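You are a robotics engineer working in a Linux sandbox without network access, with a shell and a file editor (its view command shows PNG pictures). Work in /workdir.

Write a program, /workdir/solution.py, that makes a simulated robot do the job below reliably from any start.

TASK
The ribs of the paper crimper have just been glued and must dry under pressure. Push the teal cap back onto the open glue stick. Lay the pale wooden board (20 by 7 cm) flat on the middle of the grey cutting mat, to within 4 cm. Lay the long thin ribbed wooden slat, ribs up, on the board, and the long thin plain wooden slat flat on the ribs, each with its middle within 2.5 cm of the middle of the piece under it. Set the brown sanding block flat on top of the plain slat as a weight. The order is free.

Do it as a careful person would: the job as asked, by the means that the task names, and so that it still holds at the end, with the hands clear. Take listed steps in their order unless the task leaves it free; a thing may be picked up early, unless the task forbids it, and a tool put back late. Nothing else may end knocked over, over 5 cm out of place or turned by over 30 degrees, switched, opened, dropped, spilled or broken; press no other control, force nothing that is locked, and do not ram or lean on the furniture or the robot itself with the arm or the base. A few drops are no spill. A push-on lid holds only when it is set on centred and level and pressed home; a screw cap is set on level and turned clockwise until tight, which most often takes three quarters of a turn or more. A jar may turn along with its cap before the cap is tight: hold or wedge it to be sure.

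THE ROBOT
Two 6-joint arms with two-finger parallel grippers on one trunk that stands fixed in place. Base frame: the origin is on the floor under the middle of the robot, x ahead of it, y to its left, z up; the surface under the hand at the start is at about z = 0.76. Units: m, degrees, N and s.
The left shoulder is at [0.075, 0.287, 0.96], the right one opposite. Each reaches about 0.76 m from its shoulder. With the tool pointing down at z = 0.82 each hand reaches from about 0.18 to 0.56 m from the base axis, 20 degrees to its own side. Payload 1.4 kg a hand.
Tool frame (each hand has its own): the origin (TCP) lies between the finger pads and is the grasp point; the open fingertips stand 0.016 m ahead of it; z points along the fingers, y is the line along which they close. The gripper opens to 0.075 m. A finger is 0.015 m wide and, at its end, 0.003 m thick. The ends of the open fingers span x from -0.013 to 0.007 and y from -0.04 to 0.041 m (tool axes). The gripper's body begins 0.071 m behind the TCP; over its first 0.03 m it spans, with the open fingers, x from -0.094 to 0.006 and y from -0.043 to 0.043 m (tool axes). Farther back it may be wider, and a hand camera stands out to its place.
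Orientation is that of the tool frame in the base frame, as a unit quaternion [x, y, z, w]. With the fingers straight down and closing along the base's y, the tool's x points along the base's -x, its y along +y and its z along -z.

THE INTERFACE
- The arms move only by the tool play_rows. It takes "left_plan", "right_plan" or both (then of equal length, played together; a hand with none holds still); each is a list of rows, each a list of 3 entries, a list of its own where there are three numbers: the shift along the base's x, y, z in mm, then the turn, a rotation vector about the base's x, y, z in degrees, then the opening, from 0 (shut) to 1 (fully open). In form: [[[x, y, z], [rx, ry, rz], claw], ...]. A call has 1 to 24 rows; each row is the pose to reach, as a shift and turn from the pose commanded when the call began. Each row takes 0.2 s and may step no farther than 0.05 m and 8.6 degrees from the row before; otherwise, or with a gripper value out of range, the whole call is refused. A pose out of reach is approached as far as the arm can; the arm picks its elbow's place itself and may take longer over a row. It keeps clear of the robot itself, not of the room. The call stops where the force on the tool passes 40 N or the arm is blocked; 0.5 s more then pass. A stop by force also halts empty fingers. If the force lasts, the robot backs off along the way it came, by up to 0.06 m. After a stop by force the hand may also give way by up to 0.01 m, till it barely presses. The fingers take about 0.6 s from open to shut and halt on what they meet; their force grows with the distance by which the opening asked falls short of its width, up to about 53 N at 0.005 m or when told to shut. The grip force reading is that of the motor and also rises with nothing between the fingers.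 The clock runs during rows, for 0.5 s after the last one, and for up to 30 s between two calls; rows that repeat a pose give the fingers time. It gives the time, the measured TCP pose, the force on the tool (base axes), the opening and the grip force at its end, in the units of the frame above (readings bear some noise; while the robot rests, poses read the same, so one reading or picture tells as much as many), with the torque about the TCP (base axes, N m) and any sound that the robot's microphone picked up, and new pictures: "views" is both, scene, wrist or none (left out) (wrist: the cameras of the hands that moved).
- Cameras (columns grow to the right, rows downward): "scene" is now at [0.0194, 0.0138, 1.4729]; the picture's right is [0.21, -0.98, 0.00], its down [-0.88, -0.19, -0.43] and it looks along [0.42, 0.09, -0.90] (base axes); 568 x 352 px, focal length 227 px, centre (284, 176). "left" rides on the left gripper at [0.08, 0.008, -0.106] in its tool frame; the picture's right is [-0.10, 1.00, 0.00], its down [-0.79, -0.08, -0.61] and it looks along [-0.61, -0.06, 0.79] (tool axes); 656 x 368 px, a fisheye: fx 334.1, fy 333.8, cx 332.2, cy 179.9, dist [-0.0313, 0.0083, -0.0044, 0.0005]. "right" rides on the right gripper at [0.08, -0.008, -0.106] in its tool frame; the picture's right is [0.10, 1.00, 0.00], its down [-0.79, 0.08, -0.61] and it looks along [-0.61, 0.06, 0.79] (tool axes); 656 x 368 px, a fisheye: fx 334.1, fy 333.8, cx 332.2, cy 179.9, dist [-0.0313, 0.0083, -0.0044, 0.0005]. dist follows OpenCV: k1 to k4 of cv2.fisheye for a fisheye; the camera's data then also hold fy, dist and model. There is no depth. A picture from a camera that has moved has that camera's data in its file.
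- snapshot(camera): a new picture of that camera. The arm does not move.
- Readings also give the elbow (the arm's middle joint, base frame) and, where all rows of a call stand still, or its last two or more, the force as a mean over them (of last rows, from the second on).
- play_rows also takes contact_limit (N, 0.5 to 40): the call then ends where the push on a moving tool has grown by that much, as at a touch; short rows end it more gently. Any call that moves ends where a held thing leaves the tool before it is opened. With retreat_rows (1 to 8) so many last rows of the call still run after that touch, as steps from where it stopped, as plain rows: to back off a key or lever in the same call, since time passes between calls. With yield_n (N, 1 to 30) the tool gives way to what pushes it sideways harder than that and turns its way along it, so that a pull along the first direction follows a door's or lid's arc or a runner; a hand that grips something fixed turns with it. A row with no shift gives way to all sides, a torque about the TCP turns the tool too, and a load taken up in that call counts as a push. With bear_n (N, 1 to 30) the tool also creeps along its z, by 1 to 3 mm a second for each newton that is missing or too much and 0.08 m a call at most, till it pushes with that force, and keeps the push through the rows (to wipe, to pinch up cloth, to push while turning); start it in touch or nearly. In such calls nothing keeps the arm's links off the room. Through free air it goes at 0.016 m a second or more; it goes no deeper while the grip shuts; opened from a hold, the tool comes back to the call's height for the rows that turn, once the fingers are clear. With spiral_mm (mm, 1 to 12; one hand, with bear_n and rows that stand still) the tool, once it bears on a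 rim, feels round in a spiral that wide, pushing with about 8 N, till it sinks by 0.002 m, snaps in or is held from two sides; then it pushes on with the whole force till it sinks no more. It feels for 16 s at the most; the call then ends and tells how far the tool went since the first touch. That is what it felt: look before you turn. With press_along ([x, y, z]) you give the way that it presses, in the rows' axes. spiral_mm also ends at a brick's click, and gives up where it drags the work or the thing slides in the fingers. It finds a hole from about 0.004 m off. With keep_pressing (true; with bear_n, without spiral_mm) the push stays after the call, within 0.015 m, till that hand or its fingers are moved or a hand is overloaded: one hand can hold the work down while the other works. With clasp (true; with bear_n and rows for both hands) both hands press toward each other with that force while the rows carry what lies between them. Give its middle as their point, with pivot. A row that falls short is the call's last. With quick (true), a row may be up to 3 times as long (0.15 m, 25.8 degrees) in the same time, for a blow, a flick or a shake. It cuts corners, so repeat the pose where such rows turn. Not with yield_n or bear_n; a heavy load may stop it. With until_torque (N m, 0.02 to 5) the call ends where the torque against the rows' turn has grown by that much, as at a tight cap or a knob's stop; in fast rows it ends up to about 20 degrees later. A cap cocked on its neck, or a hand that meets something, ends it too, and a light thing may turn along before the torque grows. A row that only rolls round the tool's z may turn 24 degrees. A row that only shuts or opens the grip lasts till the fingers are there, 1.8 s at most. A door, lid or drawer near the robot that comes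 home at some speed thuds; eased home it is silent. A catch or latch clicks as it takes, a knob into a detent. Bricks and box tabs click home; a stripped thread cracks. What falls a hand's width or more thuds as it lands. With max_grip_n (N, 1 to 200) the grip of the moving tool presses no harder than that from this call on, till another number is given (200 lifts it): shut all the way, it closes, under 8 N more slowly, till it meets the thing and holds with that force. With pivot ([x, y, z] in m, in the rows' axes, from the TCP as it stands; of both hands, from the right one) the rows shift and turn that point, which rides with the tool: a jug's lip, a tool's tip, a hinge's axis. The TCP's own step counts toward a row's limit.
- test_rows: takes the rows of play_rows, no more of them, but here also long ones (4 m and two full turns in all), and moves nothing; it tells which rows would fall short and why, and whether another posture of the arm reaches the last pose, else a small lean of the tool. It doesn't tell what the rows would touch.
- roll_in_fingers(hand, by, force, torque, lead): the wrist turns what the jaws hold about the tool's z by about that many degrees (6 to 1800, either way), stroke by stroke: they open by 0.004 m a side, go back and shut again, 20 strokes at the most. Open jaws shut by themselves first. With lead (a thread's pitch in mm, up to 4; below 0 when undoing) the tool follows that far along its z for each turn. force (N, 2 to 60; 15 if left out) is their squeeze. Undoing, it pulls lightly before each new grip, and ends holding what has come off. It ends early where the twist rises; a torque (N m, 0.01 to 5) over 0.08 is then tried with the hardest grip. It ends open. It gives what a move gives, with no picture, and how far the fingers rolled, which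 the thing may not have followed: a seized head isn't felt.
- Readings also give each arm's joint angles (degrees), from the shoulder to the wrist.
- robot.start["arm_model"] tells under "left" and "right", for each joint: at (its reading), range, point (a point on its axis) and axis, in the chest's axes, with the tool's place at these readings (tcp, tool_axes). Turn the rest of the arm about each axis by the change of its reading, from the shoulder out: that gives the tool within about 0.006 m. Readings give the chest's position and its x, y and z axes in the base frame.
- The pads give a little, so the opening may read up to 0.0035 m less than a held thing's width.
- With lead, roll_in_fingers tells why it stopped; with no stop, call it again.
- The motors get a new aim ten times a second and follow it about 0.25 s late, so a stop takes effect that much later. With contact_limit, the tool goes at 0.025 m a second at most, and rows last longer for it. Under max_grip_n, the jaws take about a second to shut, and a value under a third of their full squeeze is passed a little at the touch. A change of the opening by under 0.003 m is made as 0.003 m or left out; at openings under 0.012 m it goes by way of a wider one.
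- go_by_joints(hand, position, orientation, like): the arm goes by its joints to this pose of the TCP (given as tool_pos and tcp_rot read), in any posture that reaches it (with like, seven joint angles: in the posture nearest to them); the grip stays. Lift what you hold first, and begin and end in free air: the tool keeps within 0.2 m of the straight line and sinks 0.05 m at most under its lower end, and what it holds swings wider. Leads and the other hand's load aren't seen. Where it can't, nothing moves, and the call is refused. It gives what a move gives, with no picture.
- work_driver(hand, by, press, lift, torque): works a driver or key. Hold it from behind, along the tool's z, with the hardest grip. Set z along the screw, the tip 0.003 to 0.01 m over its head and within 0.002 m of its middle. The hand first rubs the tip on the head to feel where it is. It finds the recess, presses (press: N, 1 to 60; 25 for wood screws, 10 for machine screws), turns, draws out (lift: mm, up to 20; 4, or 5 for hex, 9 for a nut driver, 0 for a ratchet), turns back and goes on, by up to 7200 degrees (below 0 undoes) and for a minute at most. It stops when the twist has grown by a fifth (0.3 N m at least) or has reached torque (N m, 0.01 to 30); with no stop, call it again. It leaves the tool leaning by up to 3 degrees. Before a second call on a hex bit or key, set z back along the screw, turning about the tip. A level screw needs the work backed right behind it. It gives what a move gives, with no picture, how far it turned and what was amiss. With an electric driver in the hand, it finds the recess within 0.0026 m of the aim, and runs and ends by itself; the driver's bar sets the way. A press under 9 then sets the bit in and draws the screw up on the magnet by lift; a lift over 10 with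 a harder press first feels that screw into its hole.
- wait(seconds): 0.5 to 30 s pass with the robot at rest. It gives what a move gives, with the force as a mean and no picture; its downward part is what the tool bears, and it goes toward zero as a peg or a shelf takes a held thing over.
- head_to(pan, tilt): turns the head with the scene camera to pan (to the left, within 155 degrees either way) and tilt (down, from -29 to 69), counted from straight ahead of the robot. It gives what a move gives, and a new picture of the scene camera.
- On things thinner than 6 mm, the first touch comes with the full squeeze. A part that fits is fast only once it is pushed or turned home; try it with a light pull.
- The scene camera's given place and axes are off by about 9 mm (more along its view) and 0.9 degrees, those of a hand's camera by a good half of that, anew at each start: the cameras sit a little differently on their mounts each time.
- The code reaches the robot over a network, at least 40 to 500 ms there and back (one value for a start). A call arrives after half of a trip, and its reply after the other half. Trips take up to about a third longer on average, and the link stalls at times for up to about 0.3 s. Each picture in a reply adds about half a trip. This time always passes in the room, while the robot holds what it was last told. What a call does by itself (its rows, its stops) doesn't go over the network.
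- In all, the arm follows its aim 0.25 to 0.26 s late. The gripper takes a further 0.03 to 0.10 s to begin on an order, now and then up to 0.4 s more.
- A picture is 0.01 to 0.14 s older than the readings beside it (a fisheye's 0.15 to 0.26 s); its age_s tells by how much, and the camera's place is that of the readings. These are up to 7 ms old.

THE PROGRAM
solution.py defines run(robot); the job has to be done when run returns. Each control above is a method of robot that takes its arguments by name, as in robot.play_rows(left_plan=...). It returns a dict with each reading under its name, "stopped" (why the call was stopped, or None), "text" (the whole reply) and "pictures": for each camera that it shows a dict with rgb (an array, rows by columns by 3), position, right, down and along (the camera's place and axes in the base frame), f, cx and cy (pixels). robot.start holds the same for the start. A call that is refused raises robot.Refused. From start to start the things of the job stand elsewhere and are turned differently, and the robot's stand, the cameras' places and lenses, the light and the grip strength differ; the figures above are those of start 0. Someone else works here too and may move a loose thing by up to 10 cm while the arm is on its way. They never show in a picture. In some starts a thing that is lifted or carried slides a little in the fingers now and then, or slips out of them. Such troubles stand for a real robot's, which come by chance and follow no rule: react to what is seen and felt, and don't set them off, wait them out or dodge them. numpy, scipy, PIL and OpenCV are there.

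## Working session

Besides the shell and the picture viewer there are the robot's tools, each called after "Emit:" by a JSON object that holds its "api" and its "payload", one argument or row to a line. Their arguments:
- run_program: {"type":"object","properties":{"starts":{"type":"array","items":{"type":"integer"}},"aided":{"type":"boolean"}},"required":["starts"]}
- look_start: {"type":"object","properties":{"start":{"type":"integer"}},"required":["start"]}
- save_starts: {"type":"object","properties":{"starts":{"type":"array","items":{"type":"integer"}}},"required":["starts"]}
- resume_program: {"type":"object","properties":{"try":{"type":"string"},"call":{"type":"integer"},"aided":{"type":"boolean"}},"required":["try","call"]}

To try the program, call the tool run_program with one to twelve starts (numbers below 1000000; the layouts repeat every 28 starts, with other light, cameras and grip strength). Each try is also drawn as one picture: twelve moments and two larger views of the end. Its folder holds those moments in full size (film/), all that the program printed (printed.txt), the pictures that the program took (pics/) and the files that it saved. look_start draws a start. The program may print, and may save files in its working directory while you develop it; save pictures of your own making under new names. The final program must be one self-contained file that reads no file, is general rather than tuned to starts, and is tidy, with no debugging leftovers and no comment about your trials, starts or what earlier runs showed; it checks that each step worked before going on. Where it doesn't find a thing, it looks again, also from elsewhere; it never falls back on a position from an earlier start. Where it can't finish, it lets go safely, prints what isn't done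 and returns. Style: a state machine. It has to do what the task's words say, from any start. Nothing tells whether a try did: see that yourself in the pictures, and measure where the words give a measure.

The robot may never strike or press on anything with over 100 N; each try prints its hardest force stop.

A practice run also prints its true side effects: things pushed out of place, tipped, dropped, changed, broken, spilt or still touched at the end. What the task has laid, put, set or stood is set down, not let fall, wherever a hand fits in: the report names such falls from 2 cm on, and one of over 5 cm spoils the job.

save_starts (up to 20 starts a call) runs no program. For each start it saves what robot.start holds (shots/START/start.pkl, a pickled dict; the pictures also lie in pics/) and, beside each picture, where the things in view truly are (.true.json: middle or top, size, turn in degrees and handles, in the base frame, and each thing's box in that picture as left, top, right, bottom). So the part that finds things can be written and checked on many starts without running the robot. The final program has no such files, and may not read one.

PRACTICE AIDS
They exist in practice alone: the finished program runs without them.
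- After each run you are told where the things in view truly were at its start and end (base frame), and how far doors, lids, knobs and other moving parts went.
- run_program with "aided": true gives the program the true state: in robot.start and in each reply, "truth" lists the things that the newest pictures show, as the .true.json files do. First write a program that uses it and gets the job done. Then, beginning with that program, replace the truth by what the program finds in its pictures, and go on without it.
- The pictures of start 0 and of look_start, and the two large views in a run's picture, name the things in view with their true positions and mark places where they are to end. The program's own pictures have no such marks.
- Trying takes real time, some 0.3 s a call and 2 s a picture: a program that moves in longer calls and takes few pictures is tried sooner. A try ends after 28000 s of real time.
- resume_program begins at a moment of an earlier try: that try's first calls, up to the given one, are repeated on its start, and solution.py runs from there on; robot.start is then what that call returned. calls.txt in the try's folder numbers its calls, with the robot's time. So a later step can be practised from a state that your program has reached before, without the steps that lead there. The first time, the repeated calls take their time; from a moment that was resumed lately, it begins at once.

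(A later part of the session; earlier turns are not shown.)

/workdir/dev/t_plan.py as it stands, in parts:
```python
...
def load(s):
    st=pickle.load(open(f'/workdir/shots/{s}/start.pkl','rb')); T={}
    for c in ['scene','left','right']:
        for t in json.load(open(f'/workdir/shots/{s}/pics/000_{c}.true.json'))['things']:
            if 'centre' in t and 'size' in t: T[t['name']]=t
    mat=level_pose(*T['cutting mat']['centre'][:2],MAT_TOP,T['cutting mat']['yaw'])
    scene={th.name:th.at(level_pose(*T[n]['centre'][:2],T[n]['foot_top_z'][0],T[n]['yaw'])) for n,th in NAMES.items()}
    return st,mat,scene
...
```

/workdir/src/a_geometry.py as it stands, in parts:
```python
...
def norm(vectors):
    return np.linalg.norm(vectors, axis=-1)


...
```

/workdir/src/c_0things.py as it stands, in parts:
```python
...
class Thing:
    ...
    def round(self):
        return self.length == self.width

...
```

View /tmp/m.png

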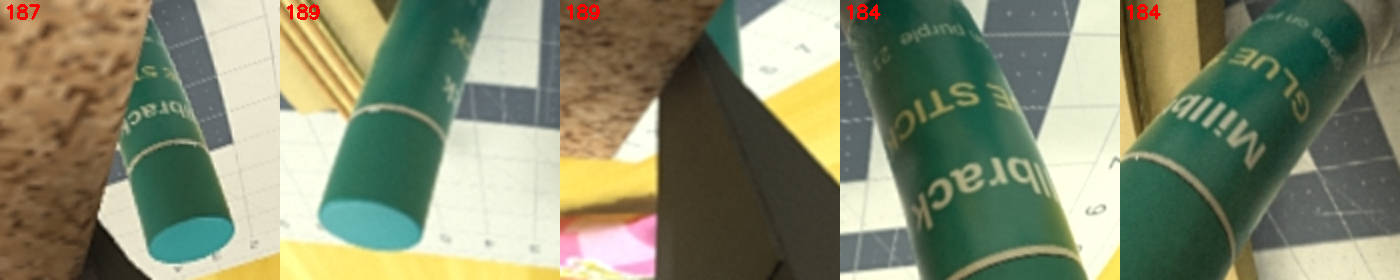

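Emit:
{"api": "run_program", "payload": {
  "starts": [192,193,194,195,196,197,198,199,200,201,202,203]
}}

```text
start 192: the program ran to its end; ended at 421 s after 211 calls; force stops 0; side effects: none; picture: runs/047_start192/film.png
truly, at the start (base frame, m): glue stick middle [0.303, 0.073, 0.806], turned 106.0 degrees; scrap board middle [0.452, -0.104, 0.768], turned -86.0 degrees; cutting mat top [0.446, 0.019, 0.762], turned -45.0 degrees; three-rib crimper slat middle [0.581, -0.194, 0.762], turned 45.0 degrees; spare slat middle [0.38, 0.231, 0.762], turned 45.0 degrees; sanding block middle [0.431, 0.099, 0.777], turned -144.0 degrees; glue stick cap middle [0.262, -0.021, 0.774], turned -45.0 degrees; cutting mat middle [0.446, 0.019, 0.761], turned -45.0 degrees
truly, at the end (base frame, m): glue stick middle [0.304, 0.073, 0.806], turned 106.0 degrees; scrap board middle [0.446, 0.005, 0.768], turned -160.0 degrees; three-rib crimper slat middle [0.445, 0.006, 0.776], turned 20.0 degrees; spare slat middle [0.445, 0.002, 0.78], turned 20.0 degrees; sanding block middle [0.444, 0.003, 0.797], turned -160.0 degrees; glue stick cap middle [0.304, 0.073, 0.844], turned -91.0 degrees; pen button middle [0.576, -0.41, 0.767], slid to -0.0 (shut 0.0, open 0.005); finished prop bag middle [0.601, 0.53, 0.783]; ballpoint pen middle [0.629, -0.371, 0.768], turned -144.0 degrees
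truly, parts that move: pen button slides from 0 (shut) to 5 (open) mm: -0 at the start, -0 to -0 on the way, -0 at the end; spring clamp arm turns from 0 (shut) to 36 (open) degrees: -0 at the start, -0 to -0 on the way, -0 at the end; spring clamp arm turns from 0 (shut) to 36 (open) degrees: -0 at the start, -0 to -0 on the way, -0 at the end; spring clamp arm turns from 0 (shut) to 36 (open) degrees: -0 at the start, -0 to -0 on the way, -0 at the end
Done: the cap is on, and the board, both slats and the block are stacked on the mat.

start 193: the program ran to its end; ended at 516 s after 257 calls; force stops 0; side effects: none; picture: runs/047_start193/film.png
truly, at the start (base frame, m): glue stick middle [0.48, -0.098, 0.806], turned -66.0 degrees; scrap board middle [0.384, -0.218, 0.768], turned 87.0 degrees; cutting mat top [0.482, -0.088, 0.762], turned -45.0 degrees; three-rib crimper slat middle [0.664, -0.231, 0.762], turned 45.0 degrees; spare slat middle [0.401, 0.127, 0.762], turned 45.0 degrees; sanding block middle [0.527, 0.127, 0.777], turned 57.0 degrees; glue stick cap middle [0.297, -0.127, 0.774], turned -45.0 degrees; cutting mat middle [0.482, -0.088, 0.761], turned -45.0 degrees
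truly, at the end (base frame, m): glue stick middle [0.469, -0.133, 0.806], turned -61.0 degrees; scrap board middle [0.463, -0.07, 0.768], turned -20.0 degrees; cutting mat top [0.482, -0.088, 0.762], turned -45.0 degrees; three-rib crimper slat middle [0.461, -0.07, 0.776], turned -19.0 degrees; spare slat middle [0.457, -0.074, 0.78], turned -20.0 degrees; sanding block middle [0.459, -0.073, 0.797], turned -20.0 degrees; glue stick cap middle [0.469, -0.133, 0.844], turned -98.0 degrees
truly, parts that move: pen button slides from 0 (shut) to 5 (open) mm: -0 at the start, -0 to -0 on the way, -0 at the end; spring clamp arm turns from 0 (shut) to 36 (open) degrees: -0 at the start, -0 to -0 on the way, -0 at the end; spring clamp arm turns from 0 (shut) to 36 (open) degrees: -0 at the start, -0 to -0 on the way, -0 at the end; spring clamp arm turns from 0 (shut) to 36 (open) degrees: -0 at the start, -0 to -0 on the way, -0 at the end
Done: the cap is on, and the board, both slats and the block are stacked on the mat.

start 194: the program ran to its end; ended at 562 s after 261 calls; force stops 0; side effects: none; picture: runs/047_start194/film.png
truly, at the start (base frame, m): glue stick middle [0.508, 0.059, 0.806], turned -134.0 degrees; scrap board middle [0.492, -0.066, 0.768], turned 111.0 degrees; cutting mat top [0.482, -0.017, 0.762], turned -45.0 degrees; three-rib crimper slat middle [0.687, -0.148, 0.762], turned 45.0 degrees; spare slat middle [0.441, 0.25, 0.762], turned 45.0 degrees; sanding block middle [0.608, 0.109, 0.777], turned 96.0 degrees; glue stick cap middle [0.297, -0.057, 0.774], turned -45.0 degrees; cutting mat middle [0.482, -0.017, 0.761], turned -45.0 degrees
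truly, at the end (base frame, m): glue stick middle [0.509, 0.059, 0.806], turned -134.0 degrees; scrap board middle [0.462, -0.036, 0.768], turned -30.0 degrees; three-rib crimper slat middle [0.463, -0.035, 0.776], turned -30.0 degrees; spare slat middle [0.462, -0.034, 0.78], turned -30.0 degrees; sanding block middle [0.461, -0.035, 0.797], turned 150.0 degrees
truly, parts that move: pen button slides from 0 (shut) to 5 (open) mm: -0 at the start, -0 to -0 on the way, -0 at the end; spring clamp arm turns from 0 (shut) to 36 (open) degrees: -0 at the start, -0 to -0 on the way, -0 at the end; spring clamp arm turns from 0 (shut) to 36 (open) degrees: -0 at the start, -0 to -0 on the way, -0 at the end; spring clamp arm turns from 0 (shut) to 36 (open) degrees: -0 at the start, -0 to -0 on the way, -0 at the end
Done: the cap is on, and the board, both slats and the block are stacked on the mat.

start 195: the program ran to its end; ended at 563 s after 232 calls; force stops 0; side effects: none; picture: runs/047_start195/film.png
truly, at the start (base frame, m): glue stick middle [0.349, 0.006, 0.806], turned 163.0 degrees; scrap board middle [0.479, -0.122, 0.768], turned 72.0 degrees; cutting mat top [0.482, -0.017, 0.762], turned -45.0 degrees; three-rib crimper slat middle [0.743, -0.203, 0.762], turned 45.0 degrees; spare slat middle [0.283, 0.192, 0.762], turned 45.0 degrees; sanding block middle [0.462, 0.075, 0.777], turned -67.0 degrees; glue stick cap middle [0.297, -0.057, 0.774], turned -45.0 degrees; cutting mat middle [0.482, -0.017, 0.761], turned -45.0 degrees
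truly, at the end (base frame, m): glue stick middle [0.349, 0.007, 0.806], turned 163.0 degrees; scrap board middle [0.467, -0.017, 0.768], turned 110.0 degrees; three-rib crimper slat middle [0.465, -0.019, 0.776], turned 110.0 degrees; spare slat middle [0.464, -0.018, 0.78], turned 110.0 degrees; sanding block middle [0.462, -0.018, 0.797], turned -71.0 degrees; glue stick cap middle [0.349, 0.007, 0.844], turned -76.0 degrees
truly, parts that move: pen button slides from 0 (shut) to 5 (open) mm: -0 at the start, -0 to -0 on the way, -0 at the end; spring clamp arm turns from 0 (shut) to 36 (open) degrees: -0 at the start, -0 to -0 on the way, -0 at the end; spring clamp arm turns from 0 (shut) to 36 (open) degrees: -0 at the start, -0 to -0 on the way, -0 at the end; spring clamp arm turns from 0 (shut) to 36 (open) degrees: -0 at the start, -0 to -0 on the way, -0 at the end
Done: the cap is on, and the board, both slats and the block are stacked on the mat.

start 196: the program ran to its end; ended at 454 s after 246 calls; force stops 0; side effects: none; picture: runs/047_start196/film.png
truly, at the start (base frame, m): glue stick middle [0.377, -0.049, 0.806], turned -26.0 degrees; scrap board middle [0.427, -0.136, 0.768], turned -153.0 degrees; cutting mat top [0.446, 0.019, 0.762], turned -45.0 degrees; three-rib crimper slat middle [0.612, -0.062, 0.762], turned 45.0 degrees; spare slat middle [0.359, 0.261, 0.762], turned 45.0 degrees; sanding block middle [0.443, 0.122, 0.777], turned 43.0 degrees; glue stick cap middle [0.262, -0.021, 0.774], turned -45.0 degrees; cutting mat middle [0.446, 0.019, 0.761], turned -45.0 degrees
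truly, at the end (base frame, m): glue stick middle [0.377, -0.049, 0.806], turned -26.0 degrees; scrap board middle [0.456, 0.029, 0.768], turned 160.0 degrees; three-rib crimper slat middle [0.456, 0.028, 0.776], turned -20.0 degrees; spare slat middle [0.455, 0.027, 0.78], turned -20.0 degrees; sanding block middle [0.454, 0.028, 0.797], turned -20.0 degrees; glue stick cap middle [0.377, -0.049, 0.844], turned 0.0 degrees
truly, parts that move: spring clamp arm turns from 0 (shut) to 36 (open) degrees: -0 at the start, -0 to -0 on the way, -0 at the end; pen button slides from 0 (shut) to 5 (open) mm: -0 at the start, -0 to -0 on the way, -0 at the end; spring clamp arm turns from 0 (shut) to 36 (open) degrees: -0 at the start, -0 to -0 on the way, -0 at the end; spring clamp arm turns from 0 (shut) to 36 (open) degrees: -0 at the start, -0 to -0 on the way, -0 at the end
Done: the cap is on, and the board, both slats and the block are stacked on the mat.

start 197: the program ran to its end; ended at 439 s after 226 calls; force stops 0; side effects: none; picture: runs/047_start197/film.png
truly, at the start (base frame, m): glue stick middle [0.392, 0.072, 0.806], turned -90.0 degrees; scrap board middle [0.482, -0.166, 0.768], turned 35.0 degrees; cutting mat top [0.517, 0.019, 0.762], turned -45.0 degrees; three-rib crimper slat middle [0.731, -0.16, 0.762], turned 45.0 degrees; spare slat middle [0.385, 0.142, 0.762], turned 45.0 degrees; sanding block middle [0.598, 0.078, 0.777], turned 16.0 degrees; glue stick cap middle [0.332, -0.021, 0.774], turned -45.0 degrees; cutting mat middle [0.517, 0.019, 0.761], turned -45.0 degrees
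truly, at the end (base frame, m): glue stick middle [0.392, 0.072, 0.806], turned -90.0 degrees; scrap board middle [0.502, 0.02, 0.768], turned 100.0 degrees; three-rib crimper slat middle [0.502, 0.019, 0.776], turned 100.0 degrees; spare slat middle [0.502, 0.017, 0.78], turned -81.0 degrees; sanding block middle [0.502, 0.019, 0.797], turned -80.0 degrees; glue stick cap middle [0.392, 0.072, 0.844], turned -45.0 degrees
truly, parts that move: pen button slides from 0 (shut) to 5 (open) mm: -0 at the start, -0 to -0 on the way, -0 at the end; spring clamp arm turns from 0 (shut) to 36 (open) degrees: -0 at the start, -0 to -0 on the way, -0 at the end; spring clamp arm turns from 0 (shut) to 36 (open) degrees: -0 at the start, -0 to -0 on the way, -0 at the end; spring clamp arm turns from 0 (shut) to 36 (open) degrees: -0 at the start, -0 to -0 on the way, -0 at the end
Done: the cap is on, and the board, both slats and the block are stacked on the mat.

start 198: the program ran to its end; ended at 450 s after 209 calls; force stops 0; side effects: none; picture: runs/047_start198/film.png
truly, at the start (base frame, m): glue stick middle [0.283, -0.107, 0.806], turned 60.0 degrees; scrap board middle [0.457, -0.165, 0.768], turned 50.0 degrees; cutting mat top [0.482, -0.017, 0.762], turned -45.0 degrees; three-rib crimper slat middle [0.583, -0.164, 0.762], turned 45.0 degrees; spare slat middle [0.32, 0.089, 0.762], turned 45.0 degrees; sanding block middle [0.477, 0.091, 0.777], turned -21.0 degrees; glue stick cap middle [0.297, -0.057, 0.774], turned -45.0 degrees; cutting mat middle [0.482, -0.017, 0.761], turned -45.0 degrees; ballpoint pen middle [0.665, -0.406, 0.768], turned -144.0 degrees
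truly, at the end (base frame, m): glue stick middle [0.285, -0.109, 0.806], turned 61.0 degrees; scrap board middle [0.484, -0.017, 0.768], turned 0.0 degrees; cutting mat top [0.483, -0.017, 0.762], turned -45.0 degrees; three-rib crimper slat middle [0.484, -0.016, 0.776], turned 1.0 degrees; spare slat middle [0.481, -0.018, 0.78], turned 0.0 degrees; sanding block middle [0.479, -0.016, 0.797], turned 1.0 degrees; glue stick cap middle [0.285, -0.109, 0.844], turned -60.0 degrees; pen button middle [0.612, -0.445, 0.767], slid to -0.0 (shut 0.0, open 0.005)
truly, parts that move: pen button slides from 0 (shut) to 5 (open) mm: -0 at the start, -0 to -0 on the way, -0 at the end; spring clamp arm turns from 0 (shut) to 36 (open) degrees: -0 at the start, -0 to -0 on the way, -0 at the end
Done: the cap is on, and the board, both slats and the block are stacked on the mat.

start 199: the program ran to its end; ended at 571 s after 262 calls; force stops 0; side effects: none; picture: runs/047_start199/film.png
truly, at the start (base frame, m): glue stick middle [0.513, 0.105, 0.806], turned -107.0 degrees; scrap board middle [0.488, -0.066, 0.768], turned 58.0 degrees; cutting mat top [0.517, 0.019, 0.762], turned -45.0 degrees; three-rib crimper slat middle [0.616, -0.278, 0.762], turned 45.0 degrees; spare slat middle [0.379, 0.205, 0.762], turned 45.0 degrees; sanding block middle [0.598, 0.209, 0.777], turned 81.0 degrees; glue stick cap middle [0.332, -0.021, 0.774], turned -45.0 degrees; cutting mat middle [0.517, 0.019, 0.761], turned -45.0 degrees
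truly, at the end (base frame, m): glue stick middle [0.514, 0.105, 0.806], turned -107.0 degrees; scrap board middle [0.516, 0.005, 0.768], turned 0.0 degrees; three-rib crimper slat middle [0.518, 0.007, 0.776], turned 0.0 degrees; spare slat middle [0.517, 0.007, 0.78], turned 0.0 degrees; sanding block middle [0.515, 0.007, 0.797], turned 180.0 degrees
truly, parts that move: pen button slides from 0 (shut) to 5 (open) mm: -0 at the start, -0 to -0 on the way, -0 at the end; spring clamp arm turns from 0 (shut) to 36 (open) degrees: -0 at the start, -0 to -0 on the way, -0 at the end; spring clamp arm turns from 0 (shut) to 36 (open) degrees: -0 at the start, -0 to -0 on the way, -0 at the end; spring clamp arm turns from 0 (shut) to 36 (open) degrees: -0 at the start, -0 to -0 on the way, -0 at the end
Done: the cap is on, and the board, both slats and the block are stacked on the mat.

start 200: the program ran to its end; ended at 424 s after 223 calls; force stops 0; side effects: none; picture: runs/047_start200/film.png
truly, at the start (base frame, m): glue stick middle [0.544, 0.087, 0.806], turned 154.0 degrees; scrap board middle [0.45, -0.146, 0.768], turned -33.0 degrees; cutting mat top [0.517, 0.019, 0.762], turned -45.0 degrees; three-rib crimper slat middle [0.601, -0.197, 0.762], turned 45.0 degrees; spare slat middle [0.346, 0.202, 0.762], turned 45.0 degrees; sanding block middle [0.486, 0.155, 0.777], turned -164.0 degrees; glue stick cap middle [0.332, -0.021, 0.774], turned -45.0 degrees; cutting mat middle [0.517, 0.019, 0.761], turned -45.0 degrees
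truly, at the end (base frame, m): glue stick middle [0.544, 0.087, 0.806], turned 155.0 degrees; scrap board middle [0.507, 0.009, 0.768], turned 9.0 degrees; three-rib crimper slat middle [0.509, 0.009, 0.776], turned 10.0 degrees; spare slat middle [0.507, 0.011, 0.78], turned 9.0 degrees; sanding block middle [0.506, 0.011, 0.797], turned -171.0 degrees
truly, parts that move: pen button slides from 0 (shut) to 5 (open) mm: -0 at the start, -0 to -0 on the way, -0 at the end; spring clamp arm turns from 0 (shut) to 36 (open) degrees: -0 at the start, -0 to -0 on the way, -0 at the end; spring clamp arm turns from 0 (shut) to 36 (open) degrees: -0 at the start, -0 to -0 on the way, -0 at the end; spring clamp arm turns from 0 (shut) to 36 (open) degrees: -0 at the start, -0 to -0 on the way, -0 at the end
Done: the cap is on, and the board, both slats and the block are stacked on the mat.

start 201: the program ran to its end; ended at 451 s after 234 calls; force stops 0; side effects: none; picture: runs/047_start201/film.png
truly, at the start (base frame, m): glue stick middle [0.346, -0.027, 0.806], turned 134.0 degrees; scrap board middle [0.411, -0.186, 0.768], turned -43.0 degrees; cutting mat top [0.482, -0.017, 0.762], turned -45.0 degrees; three-rib crimper slat middle [0.645, -0.189, 0.762], turned 45.0 degrees; spare slat middle [0.273, 0.106, 0.762], turned 45.0 degrees; sanding block middle [0.583, 0.091, 0.777], turned 158.0 degrees; glue stick cap middle [0.297, -0.056, 0.774], turned -45.0 degrees; cutting mat middle [0.482, -0.017, 0.761], turned -45.0 degrees
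truly, at the end (base frame, m): glue stick middle [0.346, -0.028, 0.806], turned 134.0 degrees; scrap board middle [0.48, -0.017, 0.768], turned -31.0 degrees; cutting mat top [0.482, -0.017, 0.762], turned -45.0 degrees; three-rib crimper slat middle [0.48, -0.016, 0.776], turned -30.0 degrees; spare slat middle [0.479, -0.016, 0.78], turned 149.0 degrees; sanding block middle [0.477, -0.015, 0.797], turned 150.0 degrees; glue stick cap middle [0.346, -0.028, 0.844], turned 31.0 degrees
truly, parts that move: pen button slides from 0 (shut) to 5 (open) mm: -0 at the start, -0 to -0 on the way, -0 at the end; spring clamp arm turns from 0 (shut) to 36 (open) degrees: -0 at the start, -0 to -0 on the way, -0 at the end; spring clamp arm turns from 0 (shut) to 36 (open) degrees: -0 at the start, -0 to -0 on the way, -0 at the end; spring clamp arm turns from 0 (shut) to 36 (open) degrees: -0 at the start, -0 to -0 on the way, -0 at the end
Done: the cap is on, and the board, both slats and the block are stacked on the mat.

start 202: the program ran to its end; ended at 435 s after 222 calls; force stops 0; side effects: none; picture: runs/047_start202/film.png
truly, at the start (base frame, m): glue stick middle [0.316, -0.077, 0.806], turned -98.0 degrees; scrap board middle [0.46, -0.238, 0.768], turned -107.0 degrees; cutting mat top [0.482, -0.088, 0.762], turned -45.0 degrees; three-rib crimper slat middle [0.577, -0.325, 0.762], turned 45.0 degrees; spare slat middle [0.369, 0.075, 0.762], turned 45.0 degrees; sanding block middle [0.564, -0.045, 0.777], turned 40.0 degrees; glue stick cap middle [0.297, -0.127, 0.774], turned -45.0 degrees; cutting mat middle [0.482, -0.088, 0.761], turned -45.0 degrees; ballpoint pen middle [0.665, -0.477, 0.768], turned -144.0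 degrees
truly, at the end (base frame, m): glue stick middle [0.316, -0.077, 0.806], turned -100.0 degrees; scrap board middle [0.47, -0.098, 0.768], turned -50.0 degrees; cutting mat top [0.482, -0.088, 0.762], turned -45.0 degrees; three-rib crimper slat middle [0.472, -0.098, 0.776], turned -50.0 degrees; spare slat middle [0.471, -0.098, 0.78], turned 130.0 degrees; sanding block middle [0.47, -0.097, 0.797], turned -50.0 degrees; glue stick cap middle [0.316, -0.077, 0.844], turned -88.0 degrees; cutting mat middle [0.482, -0.088, 0.761], turned -45.0 degrees
truly, parts that move: pen button slides from 0 (shut) to 5 (open) mm: -0 at the start, -0 to -0 on the way, -0 at the end; spring clamp arm turns from 0 (shut) to 36 (open) degrees: -0 at the start, -0 to -0 on the way, -0 at the end; spring clamp arm turns from 0 (shut) to 36 (open) degrees: -0 at the start, -0 to -0 on the way, -0 at the end; spring clamp arm turns from 0 (shut) to 36 (open) degrees: -0 at the start, -0 to -0 on the way, -0 at the end
Done: the cap is on, and the board, both slats and the block are stacked on the mat.

start 203: the program ran to its end; ended at 484 s after 226 calls; force stops 0; side effects: none; picture: runs/047_start203/film.png
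truly, at the start (base frame, m): glue stick middle [0.313, -0.06, 0.806], turned -43.0 degrees; scrap board middle [0.533, -0.096, 0.768], turned 105.0 degrees; cutting mat top [0.552, -0.017, 0.762], turned -45.0 degrees; three-rib crimper slat middle [0.677, -0.294, 0.762], turned 45.0 degrees; spare slat middle [0.346, 0.062, 0.762], turned 45.0 degrees; sanding block middle [0.6, 0.157, 0.777], turned 126.0 degrees; glue stick cap middle [0.368, -0.057, 0.774], turned -45.0 degrees; cutting mat middle [0.552, -0.017, 0.761], turned -45.0 degrees
truly, at the end (base frame, m): glue stick middle [0.313, -0.06, 0.806], turned -43.0 degrees; scrap board middle [0.551, -0.017, 0.768], turned 160.0 degrees; cutting mat top [0.552, -0.017, 0.762], turned -45.0 degrees; three-rib crimper slat middle [0.55, -0.018, 0.776], turned -21.0 degrees; spare slat middle [0.549, -0.017, 0.78], turned -21.0 degrees; sanding block middle [0.551, -0.02, 0.797], turned 159.0 degrees; glue stick cap middle [0.313, -0.06, 0.844], turned -13.0 degrees
truly, parts that move: pen button slides from 0 (shut) to 5 (open) mm: -0 at the start, -0 to -0 on the way, -0 at the end; spring clamp arm turns from 0 (shut) to 36 (open) degrees: -0 at the start, -0 to -0 on the way, -0 at the end; spring clamp arm turns from 0 (shut) to 36 (open) degrees: -0 at the start, -0 to -0 on the way, -0 at the end; spring clamp arm turns from 0 (shut) to 36 (open) degrees: -0 at the start, -0 to -0 on the way, -0 at the end
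Done: the cap is on, and the board, both slats and the block are stacked on the mat.
```

```bash
cd /workdir && cat src/*.py | cmp - solution.py && cmp solution.py runs/047_start203/solution.py && echo "final build = tested file"; grep -n -i "truth\|pickle\|open(\|trial\|debug" solution.py; grep -n "#" solution.py | grep -v -- "-----" | cut -c1-140; cp solution.py old/final_047.py; python3 - <<'E'
import json,glob,numpy as np,cv2
tiles=[]
for s,p in ((194,(.509,.059)),(199,(.514,.105)),(200,(.544,.087))):
    best=[]
    for f in sorted(glob.glob(f'/workdir/runs/047_start{s}/pics/*_[lr]*.json'))[-12:]:
        c=json.load(open(f))
        if 'position' not in c: continue
        v=np.array([*p,.835])-c['position']; x,y,z=v@np.array(c['right']),v@np.array(c['down']),v@np.array(c['along'])
        r=np.hypot(x,y); th=np.arctan2(r,z); u,w=c['cx']+c['f']*th*x/r,c['cy']+c['f']*th*y/r
        if 80<u<576 and 80<w<250: best.append((f,int(u),int(w)))
    for f,u,w in best[-2:]:
        im=cv2.imread(f[:-4]+'png')[w-80:w+80,u-80:u+80]; im=cv2.resize(im,(240,240),interpolation=cv2.INTER_CUBIC); cv2.putText(im,f'{s} {f.split("/")[-1][:3]}',(4,18),0,.6,(0,0,255),2); tiles.append(im)
cv2.imwrite('/tmp/m.png',np.hstack(tiles))
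E
```

```text
final build = tested file
29:# Metres and degrees. Rotations and poses may be stacked along leading axes.
304:    pixels: callable      # from the state that is fitted
306:    respond: callable     # from Profiles; 1 is the least response that counts
307:    weights: np.ndarray   # marks of less than half weight need not be found
378:# Hues: redness and its spread, blueness and its spread.
469:# Heights on the glue stick: the cap's rim when it is home, the top of the neck, the top of the glue.
620:# Outline of a finger as its hand's camera sees it: x, distance outside the pad, z.
1368:# How far a held thing may be off: along the pads, across them and down, its swing and its turn.
1828:    # ---- states
1958:            # Fingertips that touched the piece beneath would drag it along as they open.
2001:    # ---- deciding
2072:    # ---- doing
```

View /tmp/m.png

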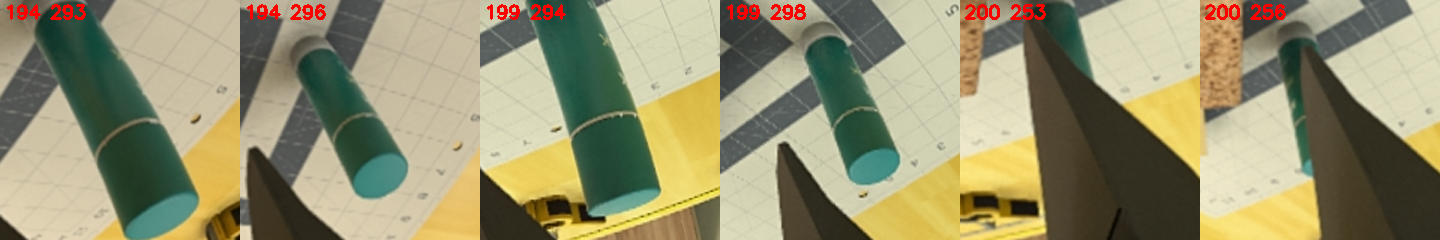

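```bash
cd /workdir && cmp solution.py old/final_047.py && echo same && wc -l solution.py && ls runs/047_start200 runs/047_start200/film && ls runs/047_start200/pics | grep png | tr '\n' ' ' && cat runs/047_start200/printed.txt | head -60
```

```text
same
2171 solution.py
runs/047_start200:
calls.txt
film
film.png
pics
printed.txt
solution.py

runs/047_start200/film:
00_0s.png
01_24s.png
02_44s.png
03_72s.png
04_97s.png
05_116s.png
06_165s.png
07_199s.png
08_248s.png
09_313s.png
10_373s.png
11_424s.png
000_left.png 000_right.png 000_scene.png 004_scene.png 011_right.png 020_left.png 024_left.png 029_left.png 036_left.png 040_left.png 044_left.png 048_left.png 054_left.png 058_left.png 076_left.png 081_left.png 088_right.png 092_right.png 099_right.png 103_right.png 106_right.png 109_right.png 116_right.png 120_right.png 123_right.png 128_right.png 138_right.png 142_right.png 145_right.png 148_right.png 152_right.png 159_right.png 164_right.png 169_left.png 173_left.png 183_left.png 186_left.png 190_left.png 193_left.png 196_left.png 199_left.png 209_left.png 213_left.png 217_left.png 221_left.png 231_left.png 234_left.png 237_left.png 240_left.png 244_left.png 247_left.png 253_left.png 256_left.png 260_scene.png Done: the cap is on, and the board, both slats and the block are stacked on the mat.
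```

```bash
cd /workdir && cat > /tmp/vis.py <<'EOF'
import json, glob, numpy as np, cv2, os
d='runs/047_start200/pics'
P=np.array([0.544,0.087,0.82])
for f in sorted(glob.glob(d+'/*.json')):
    if f.endswith('true.json'): continue
    j=json.load(open(f))
    try:
        pos=np.array(j['position']);r=np.array(j['right']);dn=np.array(j['down']);a=np.array(j['along'])
    except Exception as e:
        print(f,list(j)); continue
    v=P-pos; x,y,z=v@r,v@dn,v@a
    if z<=0: continue
    if 'scene' in f:
        u=j['cx']+j['f']*x/z; w=j['cy']+j['f']*y/z
    else:
        rr=np.hypot(x,y); th=np.arctan2(rr,z); u=j['cx']+j['f']*th*x/rr; w=j['cy']+j['f']*th*y/rr
    print(os.path.basename(f), round(u), round(w), round(np.linalg.norm(v),2), 'elev', round(np.degrees(np.arcsin(-v[2]/np.linalg.norm(v)))))
EOF
python3 /tmp/vis.py
```

```text
000_left.json 117 272 0.61 elev 27
000_right.json 467 248 0.47 elev 36
000_scene.json 221 125 0.84 elev 51
004_scene.json 260 152 0.84 elev 52
011_right.json 515 159 0.3 elev 31
020_left.json 363 229 0.29 elev 43
024_left.json 444 287 0.39 elev 28
029_left.json 456 265 0.36 elev 12
036_left.json 458 289 0.35 elev 8
040_left.json 500 203 0.32 elev 20
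044_left.json 450 148 0.25 elev 32
048_left.json 328 40 0.2 elev 54
054_left.json 328 34 0.18 elev 40
058_left.json 336 53 0.17 elev 37
076_left.json 333 69 0.19 elev 50
081_left.json 332 89 0.25 elev 51
088_right.json 610 142 0.34 elev 36
092_right.json 690 196 0.28 elev 13
099_right.json 702 236 0.28 elev 8
103_right.json 567 260 0.26 elev 11
106_right.json 430 270 0.21 elev 13
109_right.json 430 279 0.21 elev 10
116_right.json 428 246 0.22 elev 16
120_right.json 398 199 0.29 elev 39
123_right.json 554 234 0.42 elev 24
128_right.json 524 289 0.4 elev 10
138_right.json 525 317 0.4 elev 6
142_right.json 509 299 0.34 elev 9
145_right.json 455 284 0.28 elev 14
148_right.json 421 260 0.22 elev 18
152_right.json 424 282 0.22 elev 14
159_right.json 419 237 0.23 elev 23
164_right.json 401 206 0.29 elev 34
169_left.json 111 218 0.35 elev 32
173_left.json 70 242 0.3 elev 12
183_left.json 62 271 0.3 elev 8
186_left.json 189 260 0.32 elev 15
190_left.json 350 278 0.34 elev 12
193_left.json 422 264 0.3 elev 14
196_left.json 463 217 0.21 elev 21
199_left.json 465 237 0.2 elev 17
209_left.json 456 198 0.21 elev 24
213_left.json 425 172 0.28 elev 34
217_left.json 232 199 0.26 elev 45
221_left.json 207 215 0.21 elev 18
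231_left.json 203 264 0.2 elev 11
234_left.json 302 278 0.29 elev 9
237_left.json 404 269 0.38 elev 8
240_left.json 402 231 0.3 elev 15
244_left.json 449 187 0.22 elev 21
247_left.json 459 219 0.21 elev 15
253_left.json 450 181 0.22 elev 21
256_left.json 426 167 0.28 elev 34
260_scene.json 260 152 0.84 elev 52
```

```bash
cd /workdir && cat > /tmp/cr.py <<'EOF'
import cv2, numpy as np
d='runs/047_start200/pics/'
items=[('106_right',430,270),('152_right',424,282),('196_left',463,217),('231_left',203,264),('244_left',449,187),('247_left',459,219)]
out=[]
for n,u,v in items:
    im=cv2.imread(d+n+'.png')
    im=cv2.copyMakeBorder(im,120,120,120,120,cv2.BORDER_CONSTANT)
    c=im[v+120-90:v+120+90,u+120-70:u+120+70]
    c=cv2.resize(c,None,fx=3,fy=3,interpolation=cv2.INTER_CUBIC)
    cv2.putText(c,n,(5,22),0,0.7,(0,0,255),2)
    out.append(c)
cv2.imwrite('/tmp/m200.png',np.vstack([np.hstack(out[:3]),np.hstack(out[3:])]))
EOF
python3 /tmp/cr.py; grep -n -i -E "click|snap|sound" runs/047_start200/calls.txt | head
```

```text
8:8 24.6 s snapshot
14:14 44.2 s snapshot
17:17 55.7 s snapshot
21:21 62.9 s snapshot
27:27 72.0 s snapshot
30:30 77.0 s snapshot
33:33 81.9 s snapshot
36:36 86.9 s snapshot
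41:41 94.6 s snapshot
44:44 98.5 s snapshot
```

View /tmp/m200.png

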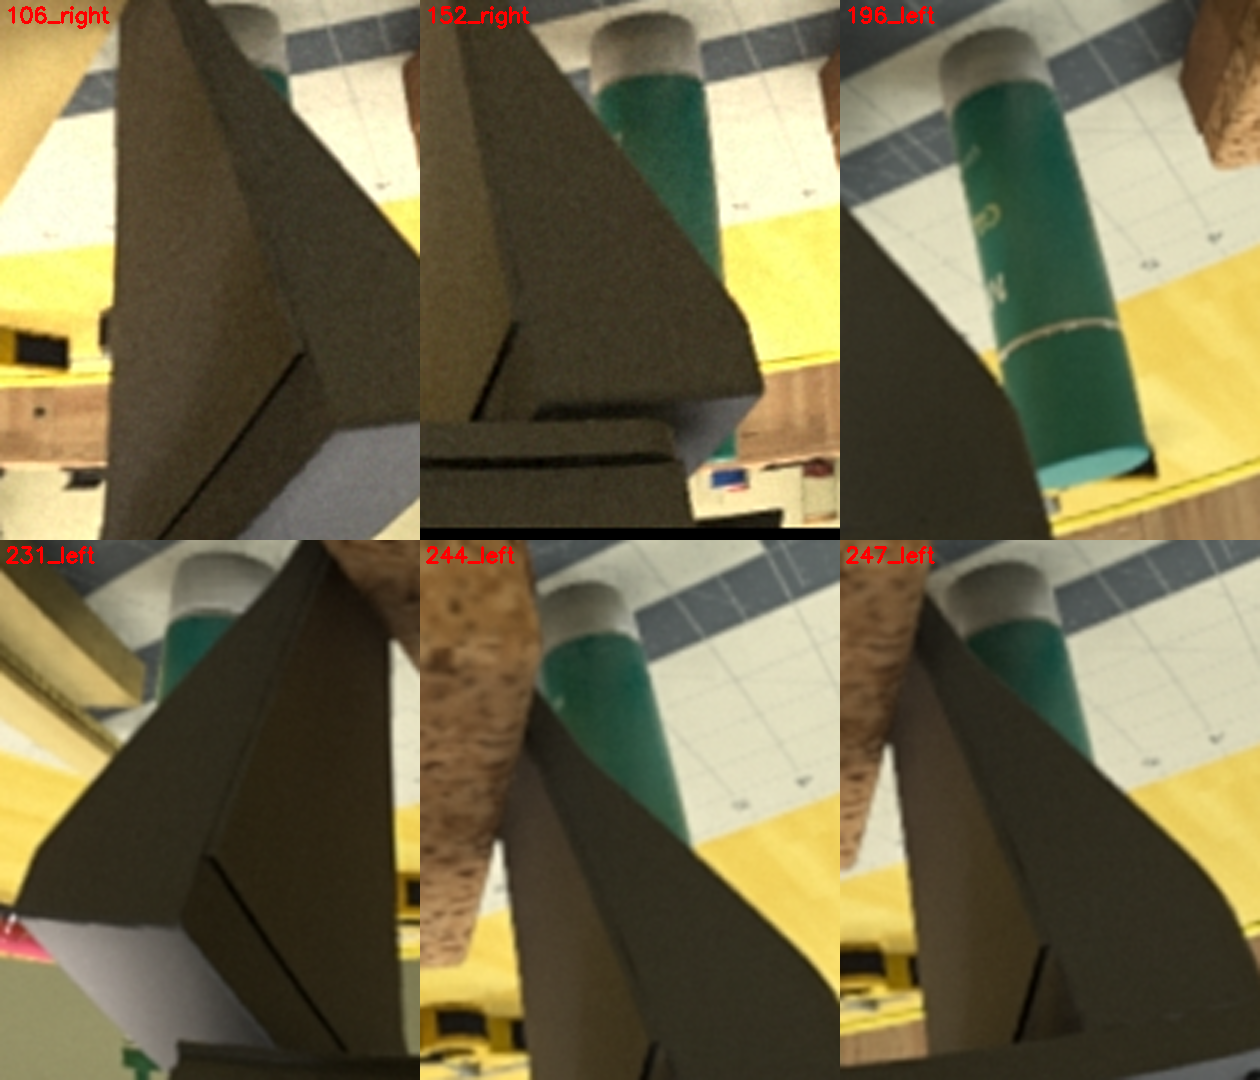

